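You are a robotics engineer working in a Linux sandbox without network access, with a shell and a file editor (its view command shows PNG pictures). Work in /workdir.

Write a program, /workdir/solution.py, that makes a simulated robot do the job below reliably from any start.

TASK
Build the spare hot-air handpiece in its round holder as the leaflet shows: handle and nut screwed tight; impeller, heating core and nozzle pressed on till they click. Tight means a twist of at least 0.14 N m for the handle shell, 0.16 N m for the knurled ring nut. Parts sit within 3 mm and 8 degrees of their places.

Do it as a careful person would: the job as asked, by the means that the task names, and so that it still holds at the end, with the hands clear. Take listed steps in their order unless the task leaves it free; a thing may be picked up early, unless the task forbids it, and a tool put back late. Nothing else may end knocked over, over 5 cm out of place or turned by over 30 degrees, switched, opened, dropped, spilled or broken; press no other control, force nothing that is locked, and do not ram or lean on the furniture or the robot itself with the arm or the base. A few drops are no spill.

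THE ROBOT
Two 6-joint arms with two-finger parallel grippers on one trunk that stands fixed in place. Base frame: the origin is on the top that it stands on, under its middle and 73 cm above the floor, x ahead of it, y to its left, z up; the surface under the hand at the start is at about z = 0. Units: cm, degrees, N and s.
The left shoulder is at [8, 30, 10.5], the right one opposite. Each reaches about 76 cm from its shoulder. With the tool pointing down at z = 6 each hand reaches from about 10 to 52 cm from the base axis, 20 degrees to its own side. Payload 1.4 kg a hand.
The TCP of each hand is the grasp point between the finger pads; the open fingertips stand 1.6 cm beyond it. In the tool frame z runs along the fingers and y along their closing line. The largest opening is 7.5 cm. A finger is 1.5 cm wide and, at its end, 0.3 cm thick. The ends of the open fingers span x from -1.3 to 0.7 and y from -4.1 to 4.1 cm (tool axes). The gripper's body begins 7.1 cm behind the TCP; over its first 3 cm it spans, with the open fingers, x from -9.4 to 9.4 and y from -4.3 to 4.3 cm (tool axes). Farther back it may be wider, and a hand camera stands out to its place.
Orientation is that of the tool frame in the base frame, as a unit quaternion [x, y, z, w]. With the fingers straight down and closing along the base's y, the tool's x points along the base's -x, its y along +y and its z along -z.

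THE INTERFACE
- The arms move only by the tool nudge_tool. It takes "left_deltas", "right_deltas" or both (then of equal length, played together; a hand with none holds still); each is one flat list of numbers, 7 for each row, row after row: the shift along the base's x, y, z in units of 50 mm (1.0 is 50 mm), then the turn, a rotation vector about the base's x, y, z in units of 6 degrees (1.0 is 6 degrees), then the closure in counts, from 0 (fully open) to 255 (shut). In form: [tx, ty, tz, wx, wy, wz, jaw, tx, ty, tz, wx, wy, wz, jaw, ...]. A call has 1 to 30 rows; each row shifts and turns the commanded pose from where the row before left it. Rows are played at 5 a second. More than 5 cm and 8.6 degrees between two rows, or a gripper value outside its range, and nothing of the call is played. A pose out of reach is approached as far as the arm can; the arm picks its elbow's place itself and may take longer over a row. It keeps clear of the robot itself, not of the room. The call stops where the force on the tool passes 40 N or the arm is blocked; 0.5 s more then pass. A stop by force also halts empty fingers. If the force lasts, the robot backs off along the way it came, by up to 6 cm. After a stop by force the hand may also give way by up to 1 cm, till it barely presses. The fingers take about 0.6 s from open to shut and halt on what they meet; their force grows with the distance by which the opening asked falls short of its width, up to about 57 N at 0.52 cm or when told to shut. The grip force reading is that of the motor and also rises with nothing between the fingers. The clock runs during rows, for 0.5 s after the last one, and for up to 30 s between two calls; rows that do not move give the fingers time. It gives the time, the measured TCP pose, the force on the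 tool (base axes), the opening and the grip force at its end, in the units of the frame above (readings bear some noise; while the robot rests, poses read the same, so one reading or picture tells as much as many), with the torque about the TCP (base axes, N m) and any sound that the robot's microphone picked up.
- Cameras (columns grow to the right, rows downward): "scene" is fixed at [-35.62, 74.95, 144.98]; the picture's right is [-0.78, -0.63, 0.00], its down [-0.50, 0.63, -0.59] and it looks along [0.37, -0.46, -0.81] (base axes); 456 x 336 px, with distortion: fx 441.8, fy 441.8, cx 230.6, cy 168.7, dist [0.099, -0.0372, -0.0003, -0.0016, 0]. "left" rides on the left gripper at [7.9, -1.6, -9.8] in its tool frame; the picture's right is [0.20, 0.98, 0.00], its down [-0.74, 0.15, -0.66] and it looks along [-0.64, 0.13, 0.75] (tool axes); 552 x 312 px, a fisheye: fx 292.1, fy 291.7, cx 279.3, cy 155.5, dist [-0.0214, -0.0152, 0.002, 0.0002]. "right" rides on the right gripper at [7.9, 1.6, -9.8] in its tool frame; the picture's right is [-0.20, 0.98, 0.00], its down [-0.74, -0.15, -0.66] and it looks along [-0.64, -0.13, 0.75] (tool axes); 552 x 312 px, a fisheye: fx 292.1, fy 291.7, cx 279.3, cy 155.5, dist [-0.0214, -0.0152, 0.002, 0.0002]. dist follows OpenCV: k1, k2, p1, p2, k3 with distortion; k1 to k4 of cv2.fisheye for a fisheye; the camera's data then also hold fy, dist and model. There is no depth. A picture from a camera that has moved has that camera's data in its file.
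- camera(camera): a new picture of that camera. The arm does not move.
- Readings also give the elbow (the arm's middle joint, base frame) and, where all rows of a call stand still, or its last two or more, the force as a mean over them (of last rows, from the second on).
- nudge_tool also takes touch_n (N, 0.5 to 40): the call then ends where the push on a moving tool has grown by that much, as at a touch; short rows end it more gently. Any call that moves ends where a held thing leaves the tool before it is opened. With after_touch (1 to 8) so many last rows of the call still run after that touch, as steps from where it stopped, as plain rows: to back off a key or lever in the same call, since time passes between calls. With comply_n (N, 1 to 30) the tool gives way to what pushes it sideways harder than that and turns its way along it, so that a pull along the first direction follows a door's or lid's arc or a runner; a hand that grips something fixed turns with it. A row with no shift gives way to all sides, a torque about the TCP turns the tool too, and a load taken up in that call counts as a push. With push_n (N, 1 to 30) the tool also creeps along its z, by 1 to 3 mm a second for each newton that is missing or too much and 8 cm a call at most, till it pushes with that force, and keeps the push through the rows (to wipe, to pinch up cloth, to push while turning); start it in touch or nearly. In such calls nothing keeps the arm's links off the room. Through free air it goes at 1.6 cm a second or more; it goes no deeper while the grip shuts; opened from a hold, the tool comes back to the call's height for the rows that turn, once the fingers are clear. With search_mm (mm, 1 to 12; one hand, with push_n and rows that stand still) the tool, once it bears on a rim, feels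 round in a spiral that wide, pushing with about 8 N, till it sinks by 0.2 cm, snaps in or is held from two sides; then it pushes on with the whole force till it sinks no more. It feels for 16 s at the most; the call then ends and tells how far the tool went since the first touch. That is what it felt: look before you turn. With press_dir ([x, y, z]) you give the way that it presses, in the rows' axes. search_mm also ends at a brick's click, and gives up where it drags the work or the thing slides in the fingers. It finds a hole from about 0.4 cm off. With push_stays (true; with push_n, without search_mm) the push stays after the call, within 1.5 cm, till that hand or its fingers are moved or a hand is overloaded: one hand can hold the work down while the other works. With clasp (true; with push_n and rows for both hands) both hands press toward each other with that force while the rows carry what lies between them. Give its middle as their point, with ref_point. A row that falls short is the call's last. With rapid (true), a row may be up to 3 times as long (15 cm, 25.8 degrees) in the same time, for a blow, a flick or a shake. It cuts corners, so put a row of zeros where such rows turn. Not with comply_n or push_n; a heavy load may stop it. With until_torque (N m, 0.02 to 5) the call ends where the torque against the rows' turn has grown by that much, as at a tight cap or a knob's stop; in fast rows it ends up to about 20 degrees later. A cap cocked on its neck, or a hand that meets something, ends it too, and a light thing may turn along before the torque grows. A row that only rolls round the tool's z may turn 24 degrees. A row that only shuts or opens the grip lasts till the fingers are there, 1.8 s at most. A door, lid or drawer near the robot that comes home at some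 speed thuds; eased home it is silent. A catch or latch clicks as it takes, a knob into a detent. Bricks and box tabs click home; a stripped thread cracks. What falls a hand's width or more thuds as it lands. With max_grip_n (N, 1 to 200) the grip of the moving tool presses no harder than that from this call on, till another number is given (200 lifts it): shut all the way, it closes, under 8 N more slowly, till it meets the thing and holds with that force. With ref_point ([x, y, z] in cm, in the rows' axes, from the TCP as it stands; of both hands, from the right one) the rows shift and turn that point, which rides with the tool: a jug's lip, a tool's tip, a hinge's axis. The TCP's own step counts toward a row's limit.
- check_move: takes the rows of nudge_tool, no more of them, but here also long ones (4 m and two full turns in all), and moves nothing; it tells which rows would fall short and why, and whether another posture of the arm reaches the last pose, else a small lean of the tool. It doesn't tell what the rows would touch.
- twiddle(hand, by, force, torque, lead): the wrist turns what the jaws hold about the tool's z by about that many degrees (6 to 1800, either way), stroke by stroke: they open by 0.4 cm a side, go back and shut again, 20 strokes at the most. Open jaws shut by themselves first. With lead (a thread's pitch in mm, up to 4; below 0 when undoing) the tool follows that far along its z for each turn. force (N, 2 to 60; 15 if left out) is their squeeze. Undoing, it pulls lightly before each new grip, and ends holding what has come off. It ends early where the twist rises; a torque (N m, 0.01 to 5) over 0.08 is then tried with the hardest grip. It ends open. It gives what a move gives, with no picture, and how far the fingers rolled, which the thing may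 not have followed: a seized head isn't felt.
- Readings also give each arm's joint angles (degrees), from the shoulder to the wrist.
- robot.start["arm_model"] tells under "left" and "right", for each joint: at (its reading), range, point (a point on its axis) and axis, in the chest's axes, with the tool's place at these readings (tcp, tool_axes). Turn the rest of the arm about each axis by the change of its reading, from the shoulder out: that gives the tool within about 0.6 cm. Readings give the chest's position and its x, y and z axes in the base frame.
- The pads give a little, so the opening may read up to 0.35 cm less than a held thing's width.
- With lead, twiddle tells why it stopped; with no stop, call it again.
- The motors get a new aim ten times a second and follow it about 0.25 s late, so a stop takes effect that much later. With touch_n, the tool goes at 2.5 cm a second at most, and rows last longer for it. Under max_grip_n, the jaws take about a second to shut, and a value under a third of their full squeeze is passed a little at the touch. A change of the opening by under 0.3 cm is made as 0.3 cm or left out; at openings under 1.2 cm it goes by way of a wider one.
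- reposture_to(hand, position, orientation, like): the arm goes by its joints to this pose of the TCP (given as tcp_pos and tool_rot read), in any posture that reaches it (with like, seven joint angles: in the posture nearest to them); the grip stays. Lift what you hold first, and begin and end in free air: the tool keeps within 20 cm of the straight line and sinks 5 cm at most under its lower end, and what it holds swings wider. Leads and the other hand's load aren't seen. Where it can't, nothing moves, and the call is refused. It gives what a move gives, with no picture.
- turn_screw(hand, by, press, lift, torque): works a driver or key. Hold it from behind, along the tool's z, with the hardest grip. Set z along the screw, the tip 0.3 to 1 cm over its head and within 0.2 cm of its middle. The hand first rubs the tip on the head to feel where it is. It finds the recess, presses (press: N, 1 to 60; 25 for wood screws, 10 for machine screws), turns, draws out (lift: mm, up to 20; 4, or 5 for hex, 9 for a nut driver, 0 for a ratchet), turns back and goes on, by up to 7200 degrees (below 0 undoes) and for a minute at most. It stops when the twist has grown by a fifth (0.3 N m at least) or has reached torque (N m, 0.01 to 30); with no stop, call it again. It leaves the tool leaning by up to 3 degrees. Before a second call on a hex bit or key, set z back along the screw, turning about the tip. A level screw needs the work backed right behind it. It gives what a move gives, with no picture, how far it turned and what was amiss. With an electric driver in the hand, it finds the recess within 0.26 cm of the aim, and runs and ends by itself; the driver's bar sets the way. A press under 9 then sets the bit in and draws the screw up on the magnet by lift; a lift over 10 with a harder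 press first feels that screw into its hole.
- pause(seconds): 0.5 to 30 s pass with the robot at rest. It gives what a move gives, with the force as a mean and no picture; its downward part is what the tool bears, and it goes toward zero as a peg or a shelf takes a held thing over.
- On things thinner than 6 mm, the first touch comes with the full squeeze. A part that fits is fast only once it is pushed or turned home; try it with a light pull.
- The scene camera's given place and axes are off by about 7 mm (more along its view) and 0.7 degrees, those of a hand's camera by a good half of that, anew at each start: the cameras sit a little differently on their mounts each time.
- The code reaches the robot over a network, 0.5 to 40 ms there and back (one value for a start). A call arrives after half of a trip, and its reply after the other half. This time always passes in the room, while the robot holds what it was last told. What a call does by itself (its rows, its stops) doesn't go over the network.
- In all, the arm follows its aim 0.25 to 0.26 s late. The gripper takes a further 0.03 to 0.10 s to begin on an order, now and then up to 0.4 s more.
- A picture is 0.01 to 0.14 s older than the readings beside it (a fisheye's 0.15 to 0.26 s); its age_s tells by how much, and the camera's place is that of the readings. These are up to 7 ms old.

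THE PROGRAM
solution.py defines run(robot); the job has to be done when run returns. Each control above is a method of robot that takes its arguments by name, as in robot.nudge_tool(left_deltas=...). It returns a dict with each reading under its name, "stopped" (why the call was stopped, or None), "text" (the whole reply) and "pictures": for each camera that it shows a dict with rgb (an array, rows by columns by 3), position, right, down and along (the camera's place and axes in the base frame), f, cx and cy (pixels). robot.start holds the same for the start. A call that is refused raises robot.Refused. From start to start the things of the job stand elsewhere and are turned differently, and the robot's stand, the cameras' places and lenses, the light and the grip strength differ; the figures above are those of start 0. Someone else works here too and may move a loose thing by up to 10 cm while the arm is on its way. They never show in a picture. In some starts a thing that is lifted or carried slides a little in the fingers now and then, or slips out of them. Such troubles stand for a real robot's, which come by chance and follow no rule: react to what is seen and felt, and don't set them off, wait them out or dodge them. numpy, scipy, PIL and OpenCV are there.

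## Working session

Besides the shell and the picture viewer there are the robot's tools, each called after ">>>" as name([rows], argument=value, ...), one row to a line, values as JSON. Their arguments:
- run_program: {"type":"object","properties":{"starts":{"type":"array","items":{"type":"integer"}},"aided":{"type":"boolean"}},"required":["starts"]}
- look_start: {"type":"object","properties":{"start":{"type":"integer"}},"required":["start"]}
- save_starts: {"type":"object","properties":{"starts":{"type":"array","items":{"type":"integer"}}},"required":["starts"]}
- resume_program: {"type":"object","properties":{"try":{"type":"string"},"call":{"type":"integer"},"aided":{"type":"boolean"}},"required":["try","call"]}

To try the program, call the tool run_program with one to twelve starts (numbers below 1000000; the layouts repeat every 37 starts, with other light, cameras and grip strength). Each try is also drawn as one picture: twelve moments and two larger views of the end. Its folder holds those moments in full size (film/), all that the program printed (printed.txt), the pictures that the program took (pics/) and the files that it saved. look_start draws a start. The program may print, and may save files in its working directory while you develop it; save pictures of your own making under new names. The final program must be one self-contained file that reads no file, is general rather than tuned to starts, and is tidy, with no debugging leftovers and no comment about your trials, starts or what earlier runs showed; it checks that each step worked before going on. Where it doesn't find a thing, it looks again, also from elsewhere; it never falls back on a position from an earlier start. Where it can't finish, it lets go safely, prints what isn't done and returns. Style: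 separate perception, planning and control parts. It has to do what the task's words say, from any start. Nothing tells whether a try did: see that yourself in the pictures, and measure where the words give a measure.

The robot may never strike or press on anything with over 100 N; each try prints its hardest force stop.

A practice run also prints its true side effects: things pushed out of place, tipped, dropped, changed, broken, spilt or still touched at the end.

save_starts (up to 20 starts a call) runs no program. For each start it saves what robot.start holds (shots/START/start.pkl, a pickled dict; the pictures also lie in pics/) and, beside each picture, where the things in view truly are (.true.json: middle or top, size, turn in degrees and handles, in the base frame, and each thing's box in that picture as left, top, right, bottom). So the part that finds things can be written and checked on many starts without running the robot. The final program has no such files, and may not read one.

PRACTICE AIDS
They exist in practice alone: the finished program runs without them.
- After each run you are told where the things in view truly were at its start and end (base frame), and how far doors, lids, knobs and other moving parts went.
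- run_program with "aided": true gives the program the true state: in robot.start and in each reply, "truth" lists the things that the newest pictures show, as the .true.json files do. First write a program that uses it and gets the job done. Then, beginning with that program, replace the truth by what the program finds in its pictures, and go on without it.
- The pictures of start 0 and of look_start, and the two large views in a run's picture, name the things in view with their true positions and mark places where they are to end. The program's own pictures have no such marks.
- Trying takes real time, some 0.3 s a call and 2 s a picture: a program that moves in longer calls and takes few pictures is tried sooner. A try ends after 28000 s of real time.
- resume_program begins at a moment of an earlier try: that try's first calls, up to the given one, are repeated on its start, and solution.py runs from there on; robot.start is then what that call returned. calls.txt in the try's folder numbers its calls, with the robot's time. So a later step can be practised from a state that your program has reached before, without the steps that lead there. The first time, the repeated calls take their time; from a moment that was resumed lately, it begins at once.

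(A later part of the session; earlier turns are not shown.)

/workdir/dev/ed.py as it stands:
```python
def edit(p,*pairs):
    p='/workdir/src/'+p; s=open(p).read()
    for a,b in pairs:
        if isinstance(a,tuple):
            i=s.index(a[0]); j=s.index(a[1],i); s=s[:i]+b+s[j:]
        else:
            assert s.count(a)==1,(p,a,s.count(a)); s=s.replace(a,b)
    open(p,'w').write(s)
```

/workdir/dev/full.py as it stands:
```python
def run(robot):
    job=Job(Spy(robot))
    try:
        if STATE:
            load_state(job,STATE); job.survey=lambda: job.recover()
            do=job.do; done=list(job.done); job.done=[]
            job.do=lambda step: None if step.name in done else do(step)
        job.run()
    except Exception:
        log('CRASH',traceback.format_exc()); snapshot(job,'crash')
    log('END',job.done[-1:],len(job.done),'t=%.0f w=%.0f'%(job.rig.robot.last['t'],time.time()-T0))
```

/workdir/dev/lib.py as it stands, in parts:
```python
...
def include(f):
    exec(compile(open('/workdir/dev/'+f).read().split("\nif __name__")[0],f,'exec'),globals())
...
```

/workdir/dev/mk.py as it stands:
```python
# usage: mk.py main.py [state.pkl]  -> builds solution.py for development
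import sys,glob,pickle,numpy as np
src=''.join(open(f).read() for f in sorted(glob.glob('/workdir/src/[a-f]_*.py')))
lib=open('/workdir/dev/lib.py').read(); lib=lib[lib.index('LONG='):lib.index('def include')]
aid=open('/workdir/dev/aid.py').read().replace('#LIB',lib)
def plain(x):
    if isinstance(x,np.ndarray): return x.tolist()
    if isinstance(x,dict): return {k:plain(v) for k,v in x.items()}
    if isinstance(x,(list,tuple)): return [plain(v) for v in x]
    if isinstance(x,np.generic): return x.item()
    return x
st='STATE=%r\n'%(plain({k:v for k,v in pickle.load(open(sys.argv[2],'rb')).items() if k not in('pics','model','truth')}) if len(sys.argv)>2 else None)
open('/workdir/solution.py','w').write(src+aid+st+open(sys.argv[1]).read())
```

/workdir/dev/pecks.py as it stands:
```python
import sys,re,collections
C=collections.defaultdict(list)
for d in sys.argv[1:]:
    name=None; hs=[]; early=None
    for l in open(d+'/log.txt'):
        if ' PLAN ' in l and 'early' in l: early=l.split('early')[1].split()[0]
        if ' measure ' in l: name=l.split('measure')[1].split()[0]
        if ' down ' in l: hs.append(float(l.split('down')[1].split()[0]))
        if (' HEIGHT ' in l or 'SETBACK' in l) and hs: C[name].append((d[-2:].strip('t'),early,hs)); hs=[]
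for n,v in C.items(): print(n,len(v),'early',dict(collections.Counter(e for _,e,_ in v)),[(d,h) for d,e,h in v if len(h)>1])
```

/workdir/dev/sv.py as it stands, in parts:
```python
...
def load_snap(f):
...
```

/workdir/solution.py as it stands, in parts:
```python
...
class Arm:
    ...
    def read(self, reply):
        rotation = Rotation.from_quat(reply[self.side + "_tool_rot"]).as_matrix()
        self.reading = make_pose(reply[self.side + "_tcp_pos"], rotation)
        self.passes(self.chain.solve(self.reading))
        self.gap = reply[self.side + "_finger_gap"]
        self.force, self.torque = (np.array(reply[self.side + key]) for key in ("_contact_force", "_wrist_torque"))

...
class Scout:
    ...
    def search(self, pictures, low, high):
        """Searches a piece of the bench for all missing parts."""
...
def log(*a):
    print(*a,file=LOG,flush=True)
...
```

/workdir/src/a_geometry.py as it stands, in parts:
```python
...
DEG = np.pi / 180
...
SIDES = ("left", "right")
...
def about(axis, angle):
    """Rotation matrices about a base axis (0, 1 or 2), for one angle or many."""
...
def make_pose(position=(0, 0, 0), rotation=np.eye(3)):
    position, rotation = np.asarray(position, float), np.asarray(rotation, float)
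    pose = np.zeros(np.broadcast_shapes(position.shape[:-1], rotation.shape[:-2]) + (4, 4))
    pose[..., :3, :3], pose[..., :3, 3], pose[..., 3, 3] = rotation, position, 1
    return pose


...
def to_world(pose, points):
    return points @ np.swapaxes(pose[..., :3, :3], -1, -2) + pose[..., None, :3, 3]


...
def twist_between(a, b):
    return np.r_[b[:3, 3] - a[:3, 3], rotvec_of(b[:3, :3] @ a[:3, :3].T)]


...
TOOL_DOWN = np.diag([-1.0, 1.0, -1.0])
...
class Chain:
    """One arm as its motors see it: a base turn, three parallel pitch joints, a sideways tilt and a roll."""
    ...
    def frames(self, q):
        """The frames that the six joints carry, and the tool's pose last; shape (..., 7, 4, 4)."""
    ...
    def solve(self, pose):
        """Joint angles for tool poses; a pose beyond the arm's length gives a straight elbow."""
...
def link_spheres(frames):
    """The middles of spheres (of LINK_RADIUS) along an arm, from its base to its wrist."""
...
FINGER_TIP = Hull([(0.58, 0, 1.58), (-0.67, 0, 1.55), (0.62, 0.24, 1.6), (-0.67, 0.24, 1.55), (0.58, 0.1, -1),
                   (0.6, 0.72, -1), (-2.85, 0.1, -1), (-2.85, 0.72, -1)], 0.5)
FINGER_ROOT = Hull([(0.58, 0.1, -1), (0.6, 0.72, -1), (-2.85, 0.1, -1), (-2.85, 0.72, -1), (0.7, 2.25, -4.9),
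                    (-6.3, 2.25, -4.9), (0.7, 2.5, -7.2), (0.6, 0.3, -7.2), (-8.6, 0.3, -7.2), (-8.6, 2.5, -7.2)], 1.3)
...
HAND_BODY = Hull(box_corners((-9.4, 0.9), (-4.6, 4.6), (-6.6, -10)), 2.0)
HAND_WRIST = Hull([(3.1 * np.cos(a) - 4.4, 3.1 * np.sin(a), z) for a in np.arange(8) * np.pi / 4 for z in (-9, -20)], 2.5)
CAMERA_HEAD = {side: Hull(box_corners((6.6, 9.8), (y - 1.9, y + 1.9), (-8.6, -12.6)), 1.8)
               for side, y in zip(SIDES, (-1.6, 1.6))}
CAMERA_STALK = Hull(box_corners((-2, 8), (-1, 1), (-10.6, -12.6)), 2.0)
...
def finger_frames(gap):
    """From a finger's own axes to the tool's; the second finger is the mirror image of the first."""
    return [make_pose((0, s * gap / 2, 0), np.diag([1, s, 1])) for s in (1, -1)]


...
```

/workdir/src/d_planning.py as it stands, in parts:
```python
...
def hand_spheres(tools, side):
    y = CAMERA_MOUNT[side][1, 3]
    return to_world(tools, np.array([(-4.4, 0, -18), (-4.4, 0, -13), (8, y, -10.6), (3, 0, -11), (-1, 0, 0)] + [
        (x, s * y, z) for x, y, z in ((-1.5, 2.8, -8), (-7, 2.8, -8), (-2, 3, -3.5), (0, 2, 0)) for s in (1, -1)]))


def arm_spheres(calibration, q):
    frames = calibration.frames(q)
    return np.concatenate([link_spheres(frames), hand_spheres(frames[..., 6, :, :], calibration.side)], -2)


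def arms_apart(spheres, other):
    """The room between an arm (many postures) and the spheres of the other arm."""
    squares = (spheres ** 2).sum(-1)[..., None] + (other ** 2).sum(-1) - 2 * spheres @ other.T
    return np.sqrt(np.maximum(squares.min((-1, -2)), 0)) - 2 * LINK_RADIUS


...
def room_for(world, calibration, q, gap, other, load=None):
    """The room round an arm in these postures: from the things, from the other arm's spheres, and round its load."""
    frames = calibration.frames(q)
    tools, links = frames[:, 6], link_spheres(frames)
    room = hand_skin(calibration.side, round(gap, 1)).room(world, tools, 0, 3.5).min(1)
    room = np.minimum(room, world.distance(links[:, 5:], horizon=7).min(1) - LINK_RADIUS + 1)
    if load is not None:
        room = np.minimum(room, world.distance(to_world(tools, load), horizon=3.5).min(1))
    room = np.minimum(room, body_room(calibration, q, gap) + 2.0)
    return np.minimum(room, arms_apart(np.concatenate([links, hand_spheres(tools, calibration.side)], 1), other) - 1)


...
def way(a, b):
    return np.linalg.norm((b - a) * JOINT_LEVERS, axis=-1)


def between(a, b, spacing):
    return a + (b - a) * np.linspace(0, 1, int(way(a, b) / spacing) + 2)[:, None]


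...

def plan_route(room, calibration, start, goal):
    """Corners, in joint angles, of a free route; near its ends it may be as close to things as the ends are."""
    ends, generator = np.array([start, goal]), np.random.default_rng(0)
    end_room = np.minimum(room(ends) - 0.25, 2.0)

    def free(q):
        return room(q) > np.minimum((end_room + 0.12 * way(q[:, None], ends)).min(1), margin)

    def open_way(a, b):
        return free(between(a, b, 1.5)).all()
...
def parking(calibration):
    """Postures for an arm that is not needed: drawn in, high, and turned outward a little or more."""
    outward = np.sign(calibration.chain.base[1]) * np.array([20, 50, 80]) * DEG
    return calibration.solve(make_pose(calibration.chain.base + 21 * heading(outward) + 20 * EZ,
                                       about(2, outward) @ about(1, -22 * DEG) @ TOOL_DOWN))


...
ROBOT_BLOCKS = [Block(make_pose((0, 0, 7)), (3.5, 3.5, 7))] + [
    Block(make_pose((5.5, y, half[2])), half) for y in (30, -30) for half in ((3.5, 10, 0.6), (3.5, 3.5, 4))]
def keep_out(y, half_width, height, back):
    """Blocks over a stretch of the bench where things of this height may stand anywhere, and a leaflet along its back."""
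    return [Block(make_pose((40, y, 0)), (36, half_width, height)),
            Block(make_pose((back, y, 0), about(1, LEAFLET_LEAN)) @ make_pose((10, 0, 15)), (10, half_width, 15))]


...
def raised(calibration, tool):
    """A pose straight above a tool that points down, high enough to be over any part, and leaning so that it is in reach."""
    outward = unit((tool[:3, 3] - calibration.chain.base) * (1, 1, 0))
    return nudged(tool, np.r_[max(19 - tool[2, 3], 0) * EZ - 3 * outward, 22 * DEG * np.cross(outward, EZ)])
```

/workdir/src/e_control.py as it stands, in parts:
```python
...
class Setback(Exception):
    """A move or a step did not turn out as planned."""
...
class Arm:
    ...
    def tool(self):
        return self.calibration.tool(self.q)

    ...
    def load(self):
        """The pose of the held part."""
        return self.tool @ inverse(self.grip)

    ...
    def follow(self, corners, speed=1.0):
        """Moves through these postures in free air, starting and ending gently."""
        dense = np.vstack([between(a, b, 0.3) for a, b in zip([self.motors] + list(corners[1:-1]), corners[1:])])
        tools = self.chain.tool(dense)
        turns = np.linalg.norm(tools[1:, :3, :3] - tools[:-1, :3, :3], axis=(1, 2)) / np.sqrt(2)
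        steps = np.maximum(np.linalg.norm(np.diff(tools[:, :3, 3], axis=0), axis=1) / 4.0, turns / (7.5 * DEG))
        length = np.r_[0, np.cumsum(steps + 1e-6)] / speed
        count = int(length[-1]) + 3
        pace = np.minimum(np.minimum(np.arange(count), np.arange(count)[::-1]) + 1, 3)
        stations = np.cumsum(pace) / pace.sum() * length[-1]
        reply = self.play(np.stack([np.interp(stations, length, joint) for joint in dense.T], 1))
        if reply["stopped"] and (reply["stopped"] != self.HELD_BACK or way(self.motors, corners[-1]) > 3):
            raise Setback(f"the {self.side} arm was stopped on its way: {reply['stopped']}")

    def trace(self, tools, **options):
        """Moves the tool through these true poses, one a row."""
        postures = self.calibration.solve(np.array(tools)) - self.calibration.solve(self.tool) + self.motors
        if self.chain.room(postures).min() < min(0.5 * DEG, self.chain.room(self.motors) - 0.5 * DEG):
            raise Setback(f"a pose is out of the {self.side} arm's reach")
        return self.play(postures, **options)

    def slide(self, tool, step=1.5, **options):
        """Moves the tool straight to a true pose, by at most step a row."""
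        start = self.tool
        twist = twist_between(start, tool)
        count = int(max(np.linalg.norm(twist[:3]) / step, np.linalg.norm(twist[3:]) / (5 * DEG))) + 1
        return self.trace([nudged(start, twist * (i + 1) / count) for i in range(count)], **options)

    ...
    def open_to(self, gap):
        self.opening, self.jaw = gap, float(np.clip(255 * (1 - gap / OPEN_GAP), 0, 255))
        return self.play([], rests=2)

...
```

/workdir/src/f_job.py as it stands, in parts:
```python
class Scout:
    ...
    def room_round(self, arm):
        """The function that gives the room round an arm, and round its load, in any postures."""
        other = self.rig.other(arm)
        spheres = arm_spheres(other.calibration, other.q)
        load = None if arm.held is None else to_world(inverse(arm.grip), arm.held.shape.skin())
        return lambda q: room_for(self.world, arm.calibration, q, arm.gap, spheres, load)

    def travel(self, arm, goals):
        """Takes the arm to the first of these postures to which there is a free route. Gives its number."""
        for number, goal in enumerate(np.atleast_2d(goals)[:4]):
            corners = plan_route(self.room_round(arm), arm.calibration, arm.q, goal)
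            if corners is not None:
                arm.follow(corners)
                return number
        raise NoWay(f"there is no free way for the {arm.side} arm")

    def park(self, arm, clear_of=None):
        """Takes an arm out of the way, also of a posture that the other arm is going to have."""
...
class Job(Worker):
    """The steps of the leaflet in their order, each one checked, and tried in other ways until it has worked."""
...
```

```bash
cd /workdir; python dev/mk.py dev/full.py; python -c "import ast;ast.parse(open('solution.py').read())"; cat > dev/sum.py <<'E'
import sys,re,glob
for d in sorted(glob.glob('/workdir/runs/%s_start*'%sys.argv[1]),key=lambda d:int(d.split('start')[1])):
    L=open(d+'/log.txt').read().split('\n'); out=[]
    for l in L:
        w=l.split(' ',3)
        if 'SETBACK' in l: out.append('%s:%s'%(w[0],re.sub(r" @.*",'',w[3][8:])))
        elif 'TRUTH-MOVED' in l: out.append('%s:MOVED %s'%(w[0],l.split('MOVED')[1].split()[0]))
        elif 'CRASH' in l or 'note failed' in l: out.append('CRASH')
        elif '[call' in l and re.search('thud|crack|blocked|its limit|out of reach',l): out.append('%s:%s'%(l.split()[1],re.search('thud|crack|blocked|its limit at \d+|out of reach',l).group(0)))
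    print(d.split('start')[1],[l for l in L if l.startswith('END')],'; '.join(out)[:int(sys.argv[2]) if len(sys.argv)>2 else 420])
E
cat > dev/strokes.py <<'E'
import re,sys,numpy as np
for f in sys.argv[1:]:
    out=[]
    for l in open(f+'/log.txt'):
        if 'STROKES' in l: out.append('\n'+f[-7:]+' '+l.split('STROKES')[1].strip()[:13]+': ')
        elif ' stroke ' in l:
            v=[float(x) for x in re.findall(r'-?\d+\.?\d*',l.split('stroke')[1])]
            out.append('%s%d '%('S' if v[8]>30 else '',round(v[2]*100)))
        elif 'left the tool' in l: out.append('LEFT')
        elif 'until_torque' in l and 'STOP' in l: out.append('!')
        elif 'come tight' in l: out.append('FAIL')
    print(''.join(out),end='')
print()
E
```

```text
(no output)
```

>>> run_program(starts=[5,6], aided=true)

```text
start 5: the program ran to its end; ended at 188 s after 120 calls; force stops 0; side effects: none; picture: runs/033_start5/film.png
truly, at the start (base frame, cm): blower drum middle [58.9, 30.3, 2.0], turned 138.0 degrees; blower motor middle [23.6, 34.4, 2.6], turned 151.0 degrees; yellow damper ring middle [21.2, -1.2, 1.4], turned 39.0 degrees; blue grip sleeve middle [43.0, 28.6, 2.5], turned 50.0 degrees; red trim ring middle [31.6, -9.7, 0.6], turned -94.0 degrees; mica sleeve middle [41.8, -11.1, 2.5], turned -69.0 degrees; steel barrel middle [20.4, -25.4, 3.7], turned 91.0 degrees; orange insulating ring middle [34.7, -15.9, 0.4], turned -127.0 degrees; perforated heat guard middle [19.6, 14.4, 1.6], turned -166.0 degrees; white impeller middle [42.3, 8.3, 0.7], turned -28.0 degrees; handle shell middle [28.0, 21.2, 2.3], turned -86.0 degrees; ceramic heating core middle [24.2, -18.9, 0.9], turned -168.0 degrees; knurled ring nut middle [23.9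, -10.0, 1.4], turned 152.0 degrees; brass nozzle middle [35.4, -24.1, 1.1], turned -5.0 degrees; scrap tray middle [26.5, -36.5, 0.9], turned -90.0 degrees; leaflet middle [49.4, -47.0, 13.3], turned -90.0 degrees
truly, at the end (base frame, cm): blower drum middle [32.0, 4.0, 2.8], turned -90.0 degrees; blower motor middle [23.6, 34.4, 2.6], turned 151.0 degrees; yellow damper ring middle [21.2, -1.2, 1.4], turned 39.0 degrees; blue grip sleeve middle [43.0, 28.6, 2.5], turned 50.0 degrees; red trim ring middle [31.6, -9.7, 0.6], turned -94.0 degrees; mica sleeve middle [41.8, -11.1, 2.5], turned -69.0 degrees; steel barrel middle [20.4, -25.4, 3.7], turned 91.0 degrees; orange insulating ring middle [34.7, -15.9, 0.4], turned -127.0 degrees; perforated heat guard middle [19.6, 14.4, 1.6], turned -166.0 degrees; white impeller middle [42.3, 8.3, 0.7], turned -28.0 degrees; handle shell middle [28.0, 21.2, 2.3], turned -86.0 degrees; ceramic heating core middle [24.2, -18.9, 0.9], turned -168.0 degrees; knurled ring nut middle [23.9, -10.0, 1.4], turned 152.0 degrees; brass nozzle middle [35.4, -24.1, 1.1], turned -5.0 degrees; scrap tray middle [26.5, -36.5, 0.9], turned -90.0 degrees; new blue charging board middle [23.0, -47.5, 1.8], turned -90.0 degrees
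Trying again, as the right arm was stopped on its way: the robot held it back.
Trying again, as the right arm was stopped on its way: the robot held it back.
Trying again, as the right arm was stopped on its way: the robot held it back.
Trying again, as the right arm was stopped on its way: the robot held it back.
Trying again, as the right arm was stopped on its way: the robot held it back.
Trying again, as the right arm was stopped on its way: the robot held it back.
Trying again, as the right arm was stopped on its way: the robot held it back.
Trying again, as the right arm was stopped on its way: the robot held it back.
Trying again, as the right arm was stopped on its way: the robot held it back.
Stopped, as the motor could not be fitted. Not done: motor, damper, impeller, handle, sleeve, trim, core, mica, barrel, insulator, nut, guard, nozzle

start 6: the program ran to its end; ended at 1247 s after 964 calls; force stops 0; side effects: none; picture: runs/033_start6/film.png
truly, at the start (base frame, cm): blower drum middle [28.5, 23.6, 2.0], turned -171.0 degrees; blower motor middle [41.8, 24.2, 2.6], turned 117.0 degrees; yellow damper ring middle [8.6, 12.7, 1.4], turned -179.0 degrees; blue grip sleeve middle [19.6, 7.8, 2.5], turned 173.0 degrees; red trim ring middle [29.2, -14.5, 0.6], turned -4.0 degrees; mica sleeve middle [39.8, -6.8, 2.5], turned -132.0 degrees; steel barrel middle [20.1, -14.9, 3.7], turned -73.0 degrees; orange insulating ring middle [37.3, 17.1, 0.4], turned -175.0 degrees; perforated heat guard middle [27.1, -2.5, 1.6], turned 161.0 degrees; white impeller middle [20.4, -5.9, 0.7], turned -104.0 degrees; handle shell middle [35.4, 39.7, 2.3], turned 113.0 degrees; ceramic heating core middle [25.8, 15.6, 0.9], turned 153.0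 degrees; knurled ring nut middle [41.0, 5.2, 1.4], turned 135.0 degrees; brass nozzle middle [33.5, -2.4, 1.4], turned 110.0 degrees; scrap tray middle [26.5, -36.5, 0.9], turned -90.0 degrees; leaflet middle [49.4, -47.0, 13.3], turned -90.0 degrees
truly, at the end (base frame, cm): blower drum middle [32.0, 4.0, 2.8], turned -92.0 degrees; blue grip sleeve middle [33.1, 3.9, 10.9], turned 173.0 degrees; red trim ring middle [33.1, 4.0, 14.0], turned 11.0 degrees; steel barrel middle [33.1, 3.9, 19.7], turned -27.0 degrees; perforated heat guard middle [33.1, 3.9, 19.3], turned 161.0 degrees; handle shell middle [33.0, 3.9, 10.4], turned -77.0 degrees; knurled ring nut middle [33.0, 3.9, 16.3], turned 170.0 degrees; brass nozzle middle [33.1, 4.0, 24.1], turned 82.0 degrees; scrap tray middle [26.5, -36.5, 0.9], turned -90.0 degrees; new blue charging board middle [23.0, -47.5, 1.8], turned -90.0 degrees; white rest block middle [23.0, -47.5, 0.7], turned -90.0 degrees; orange back cover middle [19.5, -57.5, 3.4], turned -90.0 degrees; leaflet middle [49.4, -47.0, 13.3], turned -90.0 degrees; leaflet middle [57.5, 11.8, 13.3], turned -95.0 degrees
```

```bash
cd /workdir; python dev/strokes.py runs/033_start6; grep -m2 -B1 -A1 "until_torque" runs/033_start6/log.txt | cut -c1-300; grep -A6 "done drum" runs/033_start5/log.txt | cut -c1-330;  python dev/pecks.py runs/033*|cut -c1-200 | grep -v '\[\]'
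```

```text
_start6 3.04 left 9 [: 4 7 3 3 0 2 3 !-2 !S2 
_start6 3.68 right 8 : 5 4 4 5 6 6 1 2 3 6 !-4 !S0 
375 t=506 w=263    stroke [-0.03 -0.03  0.03] [-0.9  0.7  0.4] 3.27 10.88 25
   [call 382 t=519] {'until_torque': 0.25} STOP | stopped in row 11 (left hand): the torque grew by the amount asked; the commanded pose is now the measured one
382 t=519 w=267    stroke [ 0.04 -0.02 -0.02] [-0.2  0.7 -0.7] 3.31 10.87 25
   [call 388 t=528] {'until_torque': 0.25} STOP | stopped in row 5 (left hand): the torque grew by the amount asked; the commanded pose is now the measured one
388 t=528 w=269    stroke [ 0.02 -0.01  0.02] [-1.   0.2 -1.4] 3.27 11.04 40
109 t=168 w=115 done drum
109 t=168 w=115 PLAN motor cost 4.1 left early 0.3 skew 0 from [22. 35.  3.] tool [ 0. -0. -1.] -> [ 0. -0. -1.] to [32.  4.  1.]
   [call 110 t=171] {}  | right hand out of reach, approached as far as the arm can: row 7 (row 7: the arm would meet the other arm; short by 4.0 cm and 7.0 degrees)
110 t=171 w=116 SETBACK the right arm was stopped on its way: the robot held it back @ ['put_on', 'take', 'approach', 'park', 'travel', 'follow']
110 t=171 w=116 PLAN motor cost 4.3 left early 0.3 skew 0 from [22. 35.  3.] tool [ 0. -0. -1.] -> [ 0. -0. -1.] to [32.  4.  1.]
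   [call 111 t=172] {}  | right hand out of reach, approached as far as the arm can: row 1 (row 1: the arm would meet the other arm; short by 1.1 cm and 2.0 degrees)
111 t=172 w=117 SETBACK the right arm was stopped on its way: the robot held it back @ ['put_on', 'take', 'approach', 'park', 'travel', 'follow']
mica 1 early {'0.0': 1} [('6', [17.16, 17.16])]
```

```bash
cd /workdir; cat > dev/t19.py <<'E'
exec(open('/workdir/dev/lib.py').read()); include('sv.py')
for f in ('s0109_done_drum','s0110_setback','s0112_setback'):
    st,cal,pics,W=load_snap('runs/033_start5/%s.pkl'%f); A=st['arms']; ql,qr=A['left'][7],A['right'][7]; print((ql/DEG).round(),(qr/DEG).round())
    for nm,F in (('cal',{s:cal[s].frames(q) for s,q in zip(SIDES,(ql,qr))}),('nom',{s:cal[s].chain.frames(q) for s,q in zip(SIDES,(ql,qr))})):
        S={s:np.concatenate([link_spheres(F[s]),hand_spheres(F[s][6],s)]) for s in SIDES}; D=np.linalg.norm(S['left'][:,None]-S['right'],axis=2); i,j=np.unravel_index(D.argmin(),D.shape)
        print(' ',nm,D.min()-7.2,i,j,S['left'][i],S['right'][j])
    room=lambda q: room_for(W,cal['right'],q,7.5,arm_spheres(cal['left'],ql))
    for g in parking(cal['right'])[:1]:
        c=plan_route(room,cal['right'],qr,g); print((c/DEG).round()); print(np.concatenate([room(between(a,b,4)) for a,b in zip(c,c[1:])]))
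E
export OMP_NUM_THREADS=1; python dev/t19.py; cat dev/cm.py
```

```text
[-59.  33. -20.  -8.  14. -59.] [ 93. -53.  68. -65. -37. -52.]
  cal 7.969981637966252 24 20 [24.43 -3.15 16.03] [12.07 -8.42  8.99]
  nom 6.839723136615738 24 20 [24.67 -4.46 16.55] [12.93 -8.    9.71]
[[ 93. -53.  68. -65. -37. -52.]
 [  1. -26.  25. -22.  -7.  -6.]
 [-20. -20.  14. -16.  -1.   0.]]
[3.5  3.5  3.5  3.5  3.5  3.12 2.76 2.72 3.   3.22 3.5  3.5  3.5  3.5  3.5  3.5  3.5  3.5  3.5  3.5  3.5  3.5  3.5  3.5  3.5  3.5 ]
[-59.  33. -20.  -8.  14. -59.] [ 39. -37.  43. -41. -20. -25.]
  cal 4.952893410652083 16 23 [26.65 -5.09 26.33] [ 23.97 -16.57  23.38]
  nom 3.721915515188706 23 25 [29.54 -7.23 16.87] [ 23.88 -16.57  17.08]
[[ 39. -37.  43. -41. -20. -25.]
 [-20. -20.  14. -16.  -1.   0.]]
[3.5 3.5 3.5 3.5 3.5 3.5 3.5 3.5 3.5 3.5 3.5 3.5 3.5]
[-59.  33. -20.  -8.  14. -59.] [ 39. -37.  43. -41. -20. -25.]
  cal 4.988473102099365 16 23 [26.65 -5.1  26.34] [ 24.   -16.63  23.39]
  nom 3.74549069499382 23 25 [29.54 -7.24 16.88] [ 23.91 -16.62  17.09]
[[ 39. -37.  43. -41. -20. -25.]
 [-20. -20.  14. -16.  -1.   0.]]
[3.5 3.5 3.5 3.5 3.5 3.5 3.5 3.5 3.5 3.5 3.5 3.5 3.5]
def run(robot):
    import re
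    job=Job(robot); job.world.fixtures=ROBOT_BLOCKS
    for arm in job.arms.values(): arm.slide(raised(arm.calibration, arm.tool), 3)
    for arm in job.arms.values(): job.park(arm)
    rng=np.random.default_rng(int(abs(robot.start['left_tcp_pos'][0])*1000)); out=[]; t0=time.time()
    for side,arm in job.arms.items():
      sg=1 if side=='left' else -1; ch=arm.chain
      for gap in (3.5,6.5):
        arm.open_to(gap); n=0
        while n<330:
            kind=rng.integers(3)
            c=[ch.base,ch.base*(1,-1,1),np.zeros(3)][kind] if rng.random()<0.5 else ch.base
            p=c+rng.uniform(5,16)*heading(np.array(rng.uniform(-2,2)))+rng.uniform(1,7)*EZ
            if p[0]<2: continue
            R=about(2,rng.uniform(0,2*np.pi))@about(1,rng.uniform(-60,60)*DEG)@about(0,rng.normal(0,5)*DEG)@TOOL_DOWN
            T=make_pose(p,R); away=unit((p-c)*(1,1,0)+0.5*EX*np.linalg.norm((p-c)[:2]))
            line=shifted(T,np.linspace(12,0,18)[:,None]*unit(away+0.3*EZ))
            q=ch.solve(line)
            if ch.room(q).min()<2*DEG or abs(q[:,4]).max()>75*DEG or abs(np.diff(q,axis=0)).max()>0.3: continue
            mid=arm.motors.copy(); mid[0]=np.clip(q[0,0],-0.7,0.7); 
            Q=np.vstack([arm.motors[None],np.linspace(arm.motors,mid,3)[1:],np.linspace(mid,q[0],9)[1:-1],q])
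            P=ch.tool(Q); tw=[twist_between(a,b) for a,b in zip(P,P[1:])]
            rows=[float(x) for t in tw for x in (*t[:3]/5,*t[3:]/(6*DEG),arm.jaw)]
            try: txt=robot.check_move(**{side+'_deltas':rows})['text']
            except robot.Refused as e: continue
            out.append((side,arm.gap,Q[1:],txt,job.rig.other(arm).motors)); n+=1
    pickle.dump((out,robot.start['arm_model']),open('cm.pkl','wb')); print(len(out),time.time()-t0)
```

```bash
cd /workdir; cat > dev/cm2.py <<'E'
def run(robot):
    job=Job(robot); job.world.fixtures=ROBOT_BLOCKS+keep_out(0,90,13.5,34)
    for arm in job.arms.values(): arm.slide(raised(arm.calibration, arm.tool), 3)
    for arm in job.arms.values(): job.park(arm)
    rng=np.random.default_rng(int(abs(robot.start['left_tcp_pos'][0])*1000)); out=[]; t0=time.time()
    def ok(ch,q): return ch.room(q).min()>3*DEG and abs(q[...,4]).max()<72*DEG
    for side,arm in job.arms.items():
      other=job.rig.other(arm); ch=arm.chain; m=0
      while m<9:
        sg=1 if other.side=='left' else -1
        T=make_pose((rng.uniform(22,33),rng.uniform(-12,8)*sg,rng.uniform(17,25)),about(2,rng.uniform(0,2*np.pi))@about(1,rng.uniform(-70,70)*DEG)@TOOL_DOWN); q=other.chain.solve(T)
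        if not ok(other.chain,q) or job.room_round(other)(q[None])[0]<2.5: continue
        try: job.travel(other,q)
        except Setback: continue
        other.open_to(rng.choice([3.,7.5])); arm.open_to(rng.choice([3.,7.5,7.5])); m+=1; n=0; S=arm_spheres(other.calibration,other.q); tries=0
        while n<45 and tries<20000:
            tries+=1
            c=S[rng.integers(8,len(S))]
            T=make_pose(c+rng.normal(0,5,3),about(2,rng.uniform(0,2*np.pi))@about(1,rng.uniform(-100,100)*DEG)@about(0,rng.normal(0,20)*DEG)@TOOL_DOWN); q1=ch.solve(T)
            if not ok(ch,q1) or T[2,3]<5: continue
            q0=q1+(arm.motors-q1)*rng.uniform(0.3,0.9)*np.r_[1,rng.uniform(0.3,1,2),0.3,0.3,0.3]
            q=np.linspace(q0,q1,40); d=arms_apart(arm_spheres(arm.calibration,q),S)
            if not ok(ch,q) or d[0]<9 or d[-1]>0: continue
            q=np.linspace(q[np.argmax(d<9)],q[np.argmax(d<-1)-1],22); Q=np.vstack([np.linspace(arm.motors,q[0],9)[:-1],q])
            if arms_apart(arm_spheres(arm.calibration,Q[:8]),S).min()<7: continue
            P=ch.tool(Q); tw=[twist_between(a,b) for a,b in zip(P,P[1:])]
            rows=[float(x) for t in tw for x in (*t[:3]/5,*t[3:]/(6*DEG),arm.jaw)]
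            try: txt=robot.check_move(**{side+'_deltas':rows})['text']
            except robot.Refused as e: continue
            out.append((side,arm.gap,Q[1:],txt,other.motors,other.gap,arm.lead,other.lead)); n+=1
      job.park(other)
    pickle.dump((out,robot.start['arm_model']),open('cm.pkl','wb')); print(len(out),time.time()-t0)
E
python dev/mk.py dev/cm2.py
```

```text
(no output)
```

>>> run_program(starts=[1], aided=true)

```text
start 1: the program ran to its end; ended at 125 s after 870 calls; force stops 0; side effects: none; picture: runs/034_start1/film.png
truly, at the start (base frame, cm): blower drum middle [22.8, -4.5, 2.0], turned -167.0 degrees; blower motor middle [20.3, 18.9, 2.6], turned 133.0 degrees; yellow damper ring middle [35.9, 35.8, 1.4], turned -161.0 degrees; blue grip sleeve middle [39.1, 26.5, 2.5], turned 19.0 degrees; red trim ring middle [46.1, 10.6, 0.6], turned -169.0 degrees; mica sleeve middle [28.7, 11.5, 2.5], turned 84.0 degrees; steel barrel middle [34.4, -15.0, 3.7], turned -25.0 degrees; orange insulating ring middle [34.9, -7.2, 0.4], turned -152.0 degrees; perforated heat guard middle [12.8, -12.2, 1.6], turned 102.0 degrees; white impeller middle [40.9, -7.0, 0.7], turned -80.0 degrees; handle shell middle [20.6, 8.2, 2.3], turned -29.0 degrees; ceramic heating core middle [40.9, 13.0, 0.9], turned 89.0 degrees; knurled ring nut middle [42.1, -16.1, 1.4], turned 54.0 degrees; brass nozzle middle [20.9, -18.0, 1.1], turned 23.0 degrees; scrap tray middle [26.5, -36.5, 0.9], turned -90.0 degrees; leaflet middle [49.4, -47.0, 13.3], turned -90.0 degrees
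truly, at the end (base frame, cm): blower drum middle [22.8, -4.5, 2.0], turned -167.0 degrees; blower motor middle [20.3, 18.9, 2.6], turned 133.0 degrees; yellow damper ring middle [35.9, 35.8, 1.4], turned -161.0 degrees; blue grip sleeve middle [39.1, 26.5, 2.5], turned 19.0 degrees; red trim ring middle [46.1, 10.6, 0.6], turned -169.0 degrees; mica sleeve middle [28.7, 11.5, 2.5], turned 84.0 degrees; steel barrel middle [34.4, -15.0, 3.7], turned -25.0 degrees; orange insulating ring middle [34.9, -7.2, 0.4], turned -152.0 degrees; perforated heat guard middle [12.8, -12.2, 1.6], turned 102.0 degrees; white impeller middle [40.9, -7.0, 0.7], turned -80.0 degrees; handle shell middle [20.6, 8.2, 2.3], turned -29.0 degrees; ceramic heating core middle [40.9, 13.0, 0.9], turned 89.0 degrees; knurled ring nut middle [42.1, -16.1, 1.4], turned 54.0 degrees; scrap tray middle [26.5, -36.5, 0.9], turned -90.0 degrees; new blue charging board middle [23.0, -47.5, 1.8], turned -90.0 degrees; white rest block middle [23.0, -47.5, 0.7], turned -90.0 degrees
810 84.91019058227539
```

```bash
cd /workdir; cat > dev/sc9.py <<'E'
exec(open('/workdir/dev/lib.py').read())
import re,collections
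out,model=pickle.load(open('runs/034_start1/cm.pkl','rb')); ch={s:Chain(model[s],np.array([0,0,10.5])) for s in SIDES}
D=[]; C=collections.Counter()
for s,gap,Q,txt,oq,og,ld,old in out:
    m=re.search(r'\(row (\d+): ([^;]*); short by ([\d.]+) cm and ([\d.]+)',txt); C[m.group(2) if m else txt[:20]]+=1
    o=SIDES[s=='left']
    if not m: D.append((s,gap,ch[s].frames(Q[-1]),og,ch[o].frames(oq),0)); continue
    r=int(m.group(1))
    if 'other arm' not in m.group(2) or r<9: continue
    step=np.linalg.norm(twist_between(*ch[s].tool(Q[r-2:r]))[:3]); sh=min(float(m.group(3))/max(step,0.05),1)
    D.append((s,gap,ch[s].frames(Q[r-1]+(Q[r-2]-Q[r-1])*sh),og,ch[o].frames(oq),1))
print(C,len(D)); pickle.dump(D,open('/tmp/sc9.pkl','wb'))
def sph(F,s): return np.concatenate([link_spheres(F),hand_spheres(F[6],s)])
R=[]
for s,g,F,og,G,b in D:
    d=np.linalg.norm(sph(F,s)[:,None]-sph(G,SIDES[s=='left']),axis=2); i,j=np.unravel_index(d.argmin(),d.shape); R.append((b,d.min()-7.2,i,j))
R=np.array(R); b=R[:,0]==1
print(np.percentile(R[b,1],[0,5,25,50,75,95,100]),(~b).sum())
for i in range(29):
    m=b&(R[:,2]==i); n=b&(R[:,3]==i)
    if m.sum()+n.sum()>8: print(i,m.sum(),np.percentile(R[m,1],[10,50,90]) if m.any() else '','|',n.sum(),np.percentile(R[n,1],[10,50,90]) if n.any() else '')
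E
export OMP_NUM_THREADS=1; python dev/sc9.py
```

```text
Counter({'every row is in reac': 659, 'the arm would meet the other arm': 151}) 810
[-0.69 -0.43 -0.06  0.56  1.45  2.96  5.13] 659
16 24 [-0.17  0.95  2.35] | 0 
18 42 [-0.28  0.47  2.58] | 3 [-0.04  0.92  3.68]
21 5 [-0.35  0.4   1.05] | 8 [-0.23  0.76  3.72]
22 9 [-0.41  0.58  2.09] | 1 [2.78 2.78 2.78]
23 5 [-0.08  0.71  3.36] | 55 [-0.2   0.75  2.  ]
24 5 [-0.46 -0.17  0.69] | 51 [-0.28  0.75  2.85]
25 6 [-0.35  0.02  1.28] | 5 [-0.24  0.45  1.65]
26 5 [-0.36  0.31  1.79] | 10 [0.04 0.46 2.76]
27 19 [-0.01  0.94  2.87] | 2 [0.14 0.39 0.65]
28 18 [-0.28  0.58  3.12] | 7 [-0.47  0.02  0.45]
```

```bash
cd /workdir; cat > dev/sc10.py <<'E'
exec(open('/workdir/dev/lib.py').read())
D=pickle.load(open('/tmp/sc9.pkl','rb')); b=np.array([d[5] for d in D])==1
def pts(s,g,F):
    P=[np.vstack([to_world(f,h.skin) for f in finger_frames(g)]) for h in (FINGER_TIP,FINGER_ROOT)]+[HAND_BODY.skin,HAND_WRIST.skin,CAMERA_HEAD[s].skin,CAMERA_STALK.skin]
    return [to_world(F[6],p) for p in P]+[link_spheres(F)]
from scipy.spatial.distance import cdist
N='tip root body wrist cam stalk link'.split(); M=[]
for s,g,F,og,G,bb in D:
    A,B=pts(s,g,F),pts(SIDES[s=='left'],og,G); r=[0]*6+[3.0]
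    M.append([[cdist(x,y).min()-r[i]-r[j] for j,y in enumerate(B)] for i,x in enumerate(A)])
M=np.array(M); m=M.min((1,2)); print(np.percentile(m[b],[0,5,25,50,75,95,100]),np.percentile(m[~b],[0,1,5,25,50]))
def res(p):
    e=(M-p[:,None]-p).min((1,2)); return np.where(b,e,np.minimum(e,0))
r=least_squares(res,np.ones(7)*1.5,loss='soft_l1',f_scale=0.5); print(dict(zip(N,r.x.round(1)))); e=res(r.x); print(np.percentile(e[b],[0,5,25,50,75,95,100]),np.percentile(e[~b],[0,1,5]))
for i in np.flatnonzero(b&(e>1.6)): k=np.unravel_index((M[i]-r.x[:,None]-r.x).argmin(),(7,7)); print(N[k[0]],N[k[1]],e[i].round(1),D[i][1],D[i][3],end=' | ')
E
export OMP_NUM_THREADS=1; python dev/sc10.py
```

```text
[0.32 0.74 1.62 2.34 3.19 4.93 6.47] [0.04 0.22 0.42 0.85 1.39]
{'tip': np.float64(0.9), 'root': np.float64(0.0), 'body': np.float64(0.6), 'wrist': np.float64(0.9), 'cam': np.float64(0.7), 'stalk': np.float64(0.0), 'link': np.float64(1.0)}
[-0.95 -0.6   0.36  1.07  2.2   3.92  4.88] [-1.32 -0.87 -0.64]
root link 2.3 7.5 7.5 | tip body 1.6 7.5 7.5 | tip body 4.1 7.5 7.5 | cam body 2.6 7.5 3.03 | cam body 1.7 7.5 3.03 | wrist body 3.1 7.5 3.03 | tip body 3.5 7.5 3.03 | cam body 3.5 7.5 3.03 | tip body 4.5 2.97 3.03 | link body 1.9 2.97 3.03 | cam body 2.9 2.97 3.03 | cam root 2.9 7.46 7.5 | cam root 2.0 7.46 7.5 | tip body 2.5 7.46 7.5 | body root 3.0 2.98 7.5 | body link 4.9 2.98 7.5 | tip body 3.0 2.98 7.5 | tip root 2.3 2.98 7.5 | tip body 4.1 2.98 7.5 | root cam 4.5 7.5 7.5 | root body 2.4 7.5 7.5 | root body 4.2 7.5 7.5 | body root 3.0 2.97 7.5 | wrist body 2.2 7.5 3.0 | tip link 3.0 7.5 3.0 | tip link 1.9 7.5 3.0 | tip body 2.4 7.5 3.0 | wrist body 2.9 7.5 3.0 | root tip 2.7 7.5 3.0 | tip body 1.6 7.5 3.0 | tip body 2.8 7.5 3.0 | tip body 2.6 7.5 3.0 | body body 3.2 7.5 3.0 | root body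 3.1 7.5 3.0 | tip body 2.3 7.5 3.0 | tip body 2.1 7.5 3.0 | tip body 2.3 7.5 3.0 | cam link 2.7 7.5 3.0 | tip body 1.6 7.5 3.0 | tip body 4.2 7.5 3.0 | tip body 3.9 7.5 3.0 | tip root 2.5 3.0 7.5 | tip root 1.7 3.0 7.5 | cam root 3.9 3.0 7.5 | wrist root 3.0 3.0 7.5 | tip body 2.9 7.47 7.44 | tip body 2.2 7.47 7.44 | cam body 1.7 7.47 7.44 | cam body 1.7 7.47 7.44 | tip body 3.2 7.47 2.98 | 
```

```bash
cd /workdir; cat > dev/sc11.py <<'E'
exec(open('/workdir/dev/lib.py').read())
D=pickle.load(open('/tmp/sc9.pkl','rb')); b=np.array([d[5] for d in D])==1
F=np.array([d[2] for d in D]); G=np.array([d[4] for d in D]); sg=np.array([1 if d[0]=='left' else -1 for d in D]); ga=np.array([d[1] for d in D]); go=np.array([d[3] for d in D])
def sph(F,sg,gap,p):
    # wrist x2, camera, stalk, body x4, root x2, tip x2
    one=np.ones(len(F)); L=[(-4.4*one,0*one,-18*one,p[0]),(-4.4*one,0*one,-13*one,p[0]),(p[1]*one,-1.6*sg,p[2]*one,p[3]),(3*one,0*one,-11*one,2)]
    for s in (1,-1):
        L+=[(p[4]*one,s*p[5]*one,p[6]*one,p[7]),(p[8]*one,s*p[5]*one,p[6]*one,p[7]),(p[9]*one,s*(gap/2+p[10]),p[11]*one,p[12]),(p[13]*one,s*(gap/2+0.3),p[14]*one,p[15])]
    X=np.stack([np.stack(l[:3],1) for l in L],1); r=np.array([l[3] for l in L]); K=link_spheres(F)
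    return np.concatenate([to_world(F[:,6],X),K[:,6:]],1),np.r_[r,np.full(K.shape[1]-6,p[16])]
def dist(p):
    (A,r),(B,_)=sph(F,sg,ga,p),sph(G,-sg,go,p)
    return (np.linalg.norm(A[:,:,None]-B[:,None],axis=3)-r[:,None]-r).min((1,2))
p0=np.r_[3.6,8,-10.6,3.4,-1.5,2.8,-8,3.6,-7,-2,1,-3.5,3,0,0,2.5,3.6]
def res(p):
    e=dist(p); return np.r_[np.where(b,e,np.minimum(e,0)),0.1*(p-p0)]
for start in (p0,p0+np.r_[0,0,0,0,0,3,0,0,0,0,0,0,0,0,0,0,0]):
    r=least_squares(res,start,loss='soft_l1',f_scale=0.5,max_nfev=40); e=dist(r.x); print(r.x.round(1),r.cost,np.percentile(e[b],[0,5,25,50,75,95,100]),np.percentile(e[~b],[0,1,5]))
E
export OMP_NUM_THREADS=1; python dev/sc11.py
```

```text
[  3.9   4.1 -11.9   3.7  -3.9   3.  -11.9   3.5  -7.4  -7.    6.6  -1.4  -1.8   0.4  -2.1   2.7   5. ] 63.79365167811687 [-2.34 -1.23 -0.13  0.55  1.24  2.29  3.11] [-2.27 -1.46 -0.56]
[  6.3   4.8 -12.1   3.2  -1.7   5.9  -8.2   0.4  -5.9  -1.6  -3.5  -4.8   4.1   0.2  -1.8   2.7   3.5] 83.19237341648247 [-2.36 -1.4  -0.02  0.58  1.73  2.82  3.98] [-2.74 -1.89 -0.79]
```

```bash
cd /workdir; python - <<'E'
exec(open('dev/ed.py').read())
edit('d_planning.py',
 ('''calibration.side)], 1), other) - 1)''','''calibration.side)], 1), other) - 1.8)'''),
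 ('''def plan_route(room, calibration, start, goal):
    """Corners, in joint angles, of a free route; near its ends it may be as close to things as the ends are."""''',
 '''def plan_route(room, calibration, start, goal, barred):
    """Corners, in joint angles, of a free route that shuns the barred postures; near its ends it may be as close to
    things as the ends are."""'''),
 ('''        return room(q) > np.minimum((end_room + 0.12 * way(q[:, None], ends)).min(1), margin)''',
  '''        shuns = np.all([way(q, posture) > min(*way(ends, posture), 9) - 0.05 for posture in barred], 0)
        return shuns & (room(q) > np.minimum((end_room + 0.12 * way(q[:, None], ends)).min(1), margin))'''))
edit('e_control.py',
 ('''starting and ending gently."""''','''starting and ending gently. Gives one that the robot bars, or None."""'''),
 (('''        if reply["stopped"] and (reply''','''    def trace('''),'''        if reply["stopped"] == self.HELD_BACK:
            return dense[min(way(dense, self.motors).argmin() + 12, len(dense) - 1)] if way(self.motors, dense[-1]) > 3 else None
        if reply["stopped"]:
            raise Setback(f"the {self.side} arm was stopped on its way: {reply['stopped']}")
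        return None

'''))
edit('f_job.py',
 (('''        for number, goal in enumerate(np.atleast_2d(goals)''','''        raise NoWay'''),'''        barred = []
        for number, goal in enumerate(np.atleast_2d(goals)[:4]):
            for _ in range(4):
                corners = plan_route(self.room_round(arm), arm.calibration, arm.q, goal, barred)
                if corners is None:
                    break
                barred.append(arm.follow(corners))
                if barred[-1] is None:
                    return number
'''))
E
python dev/mk.py dev/full.py
```

```text
(no output)
```

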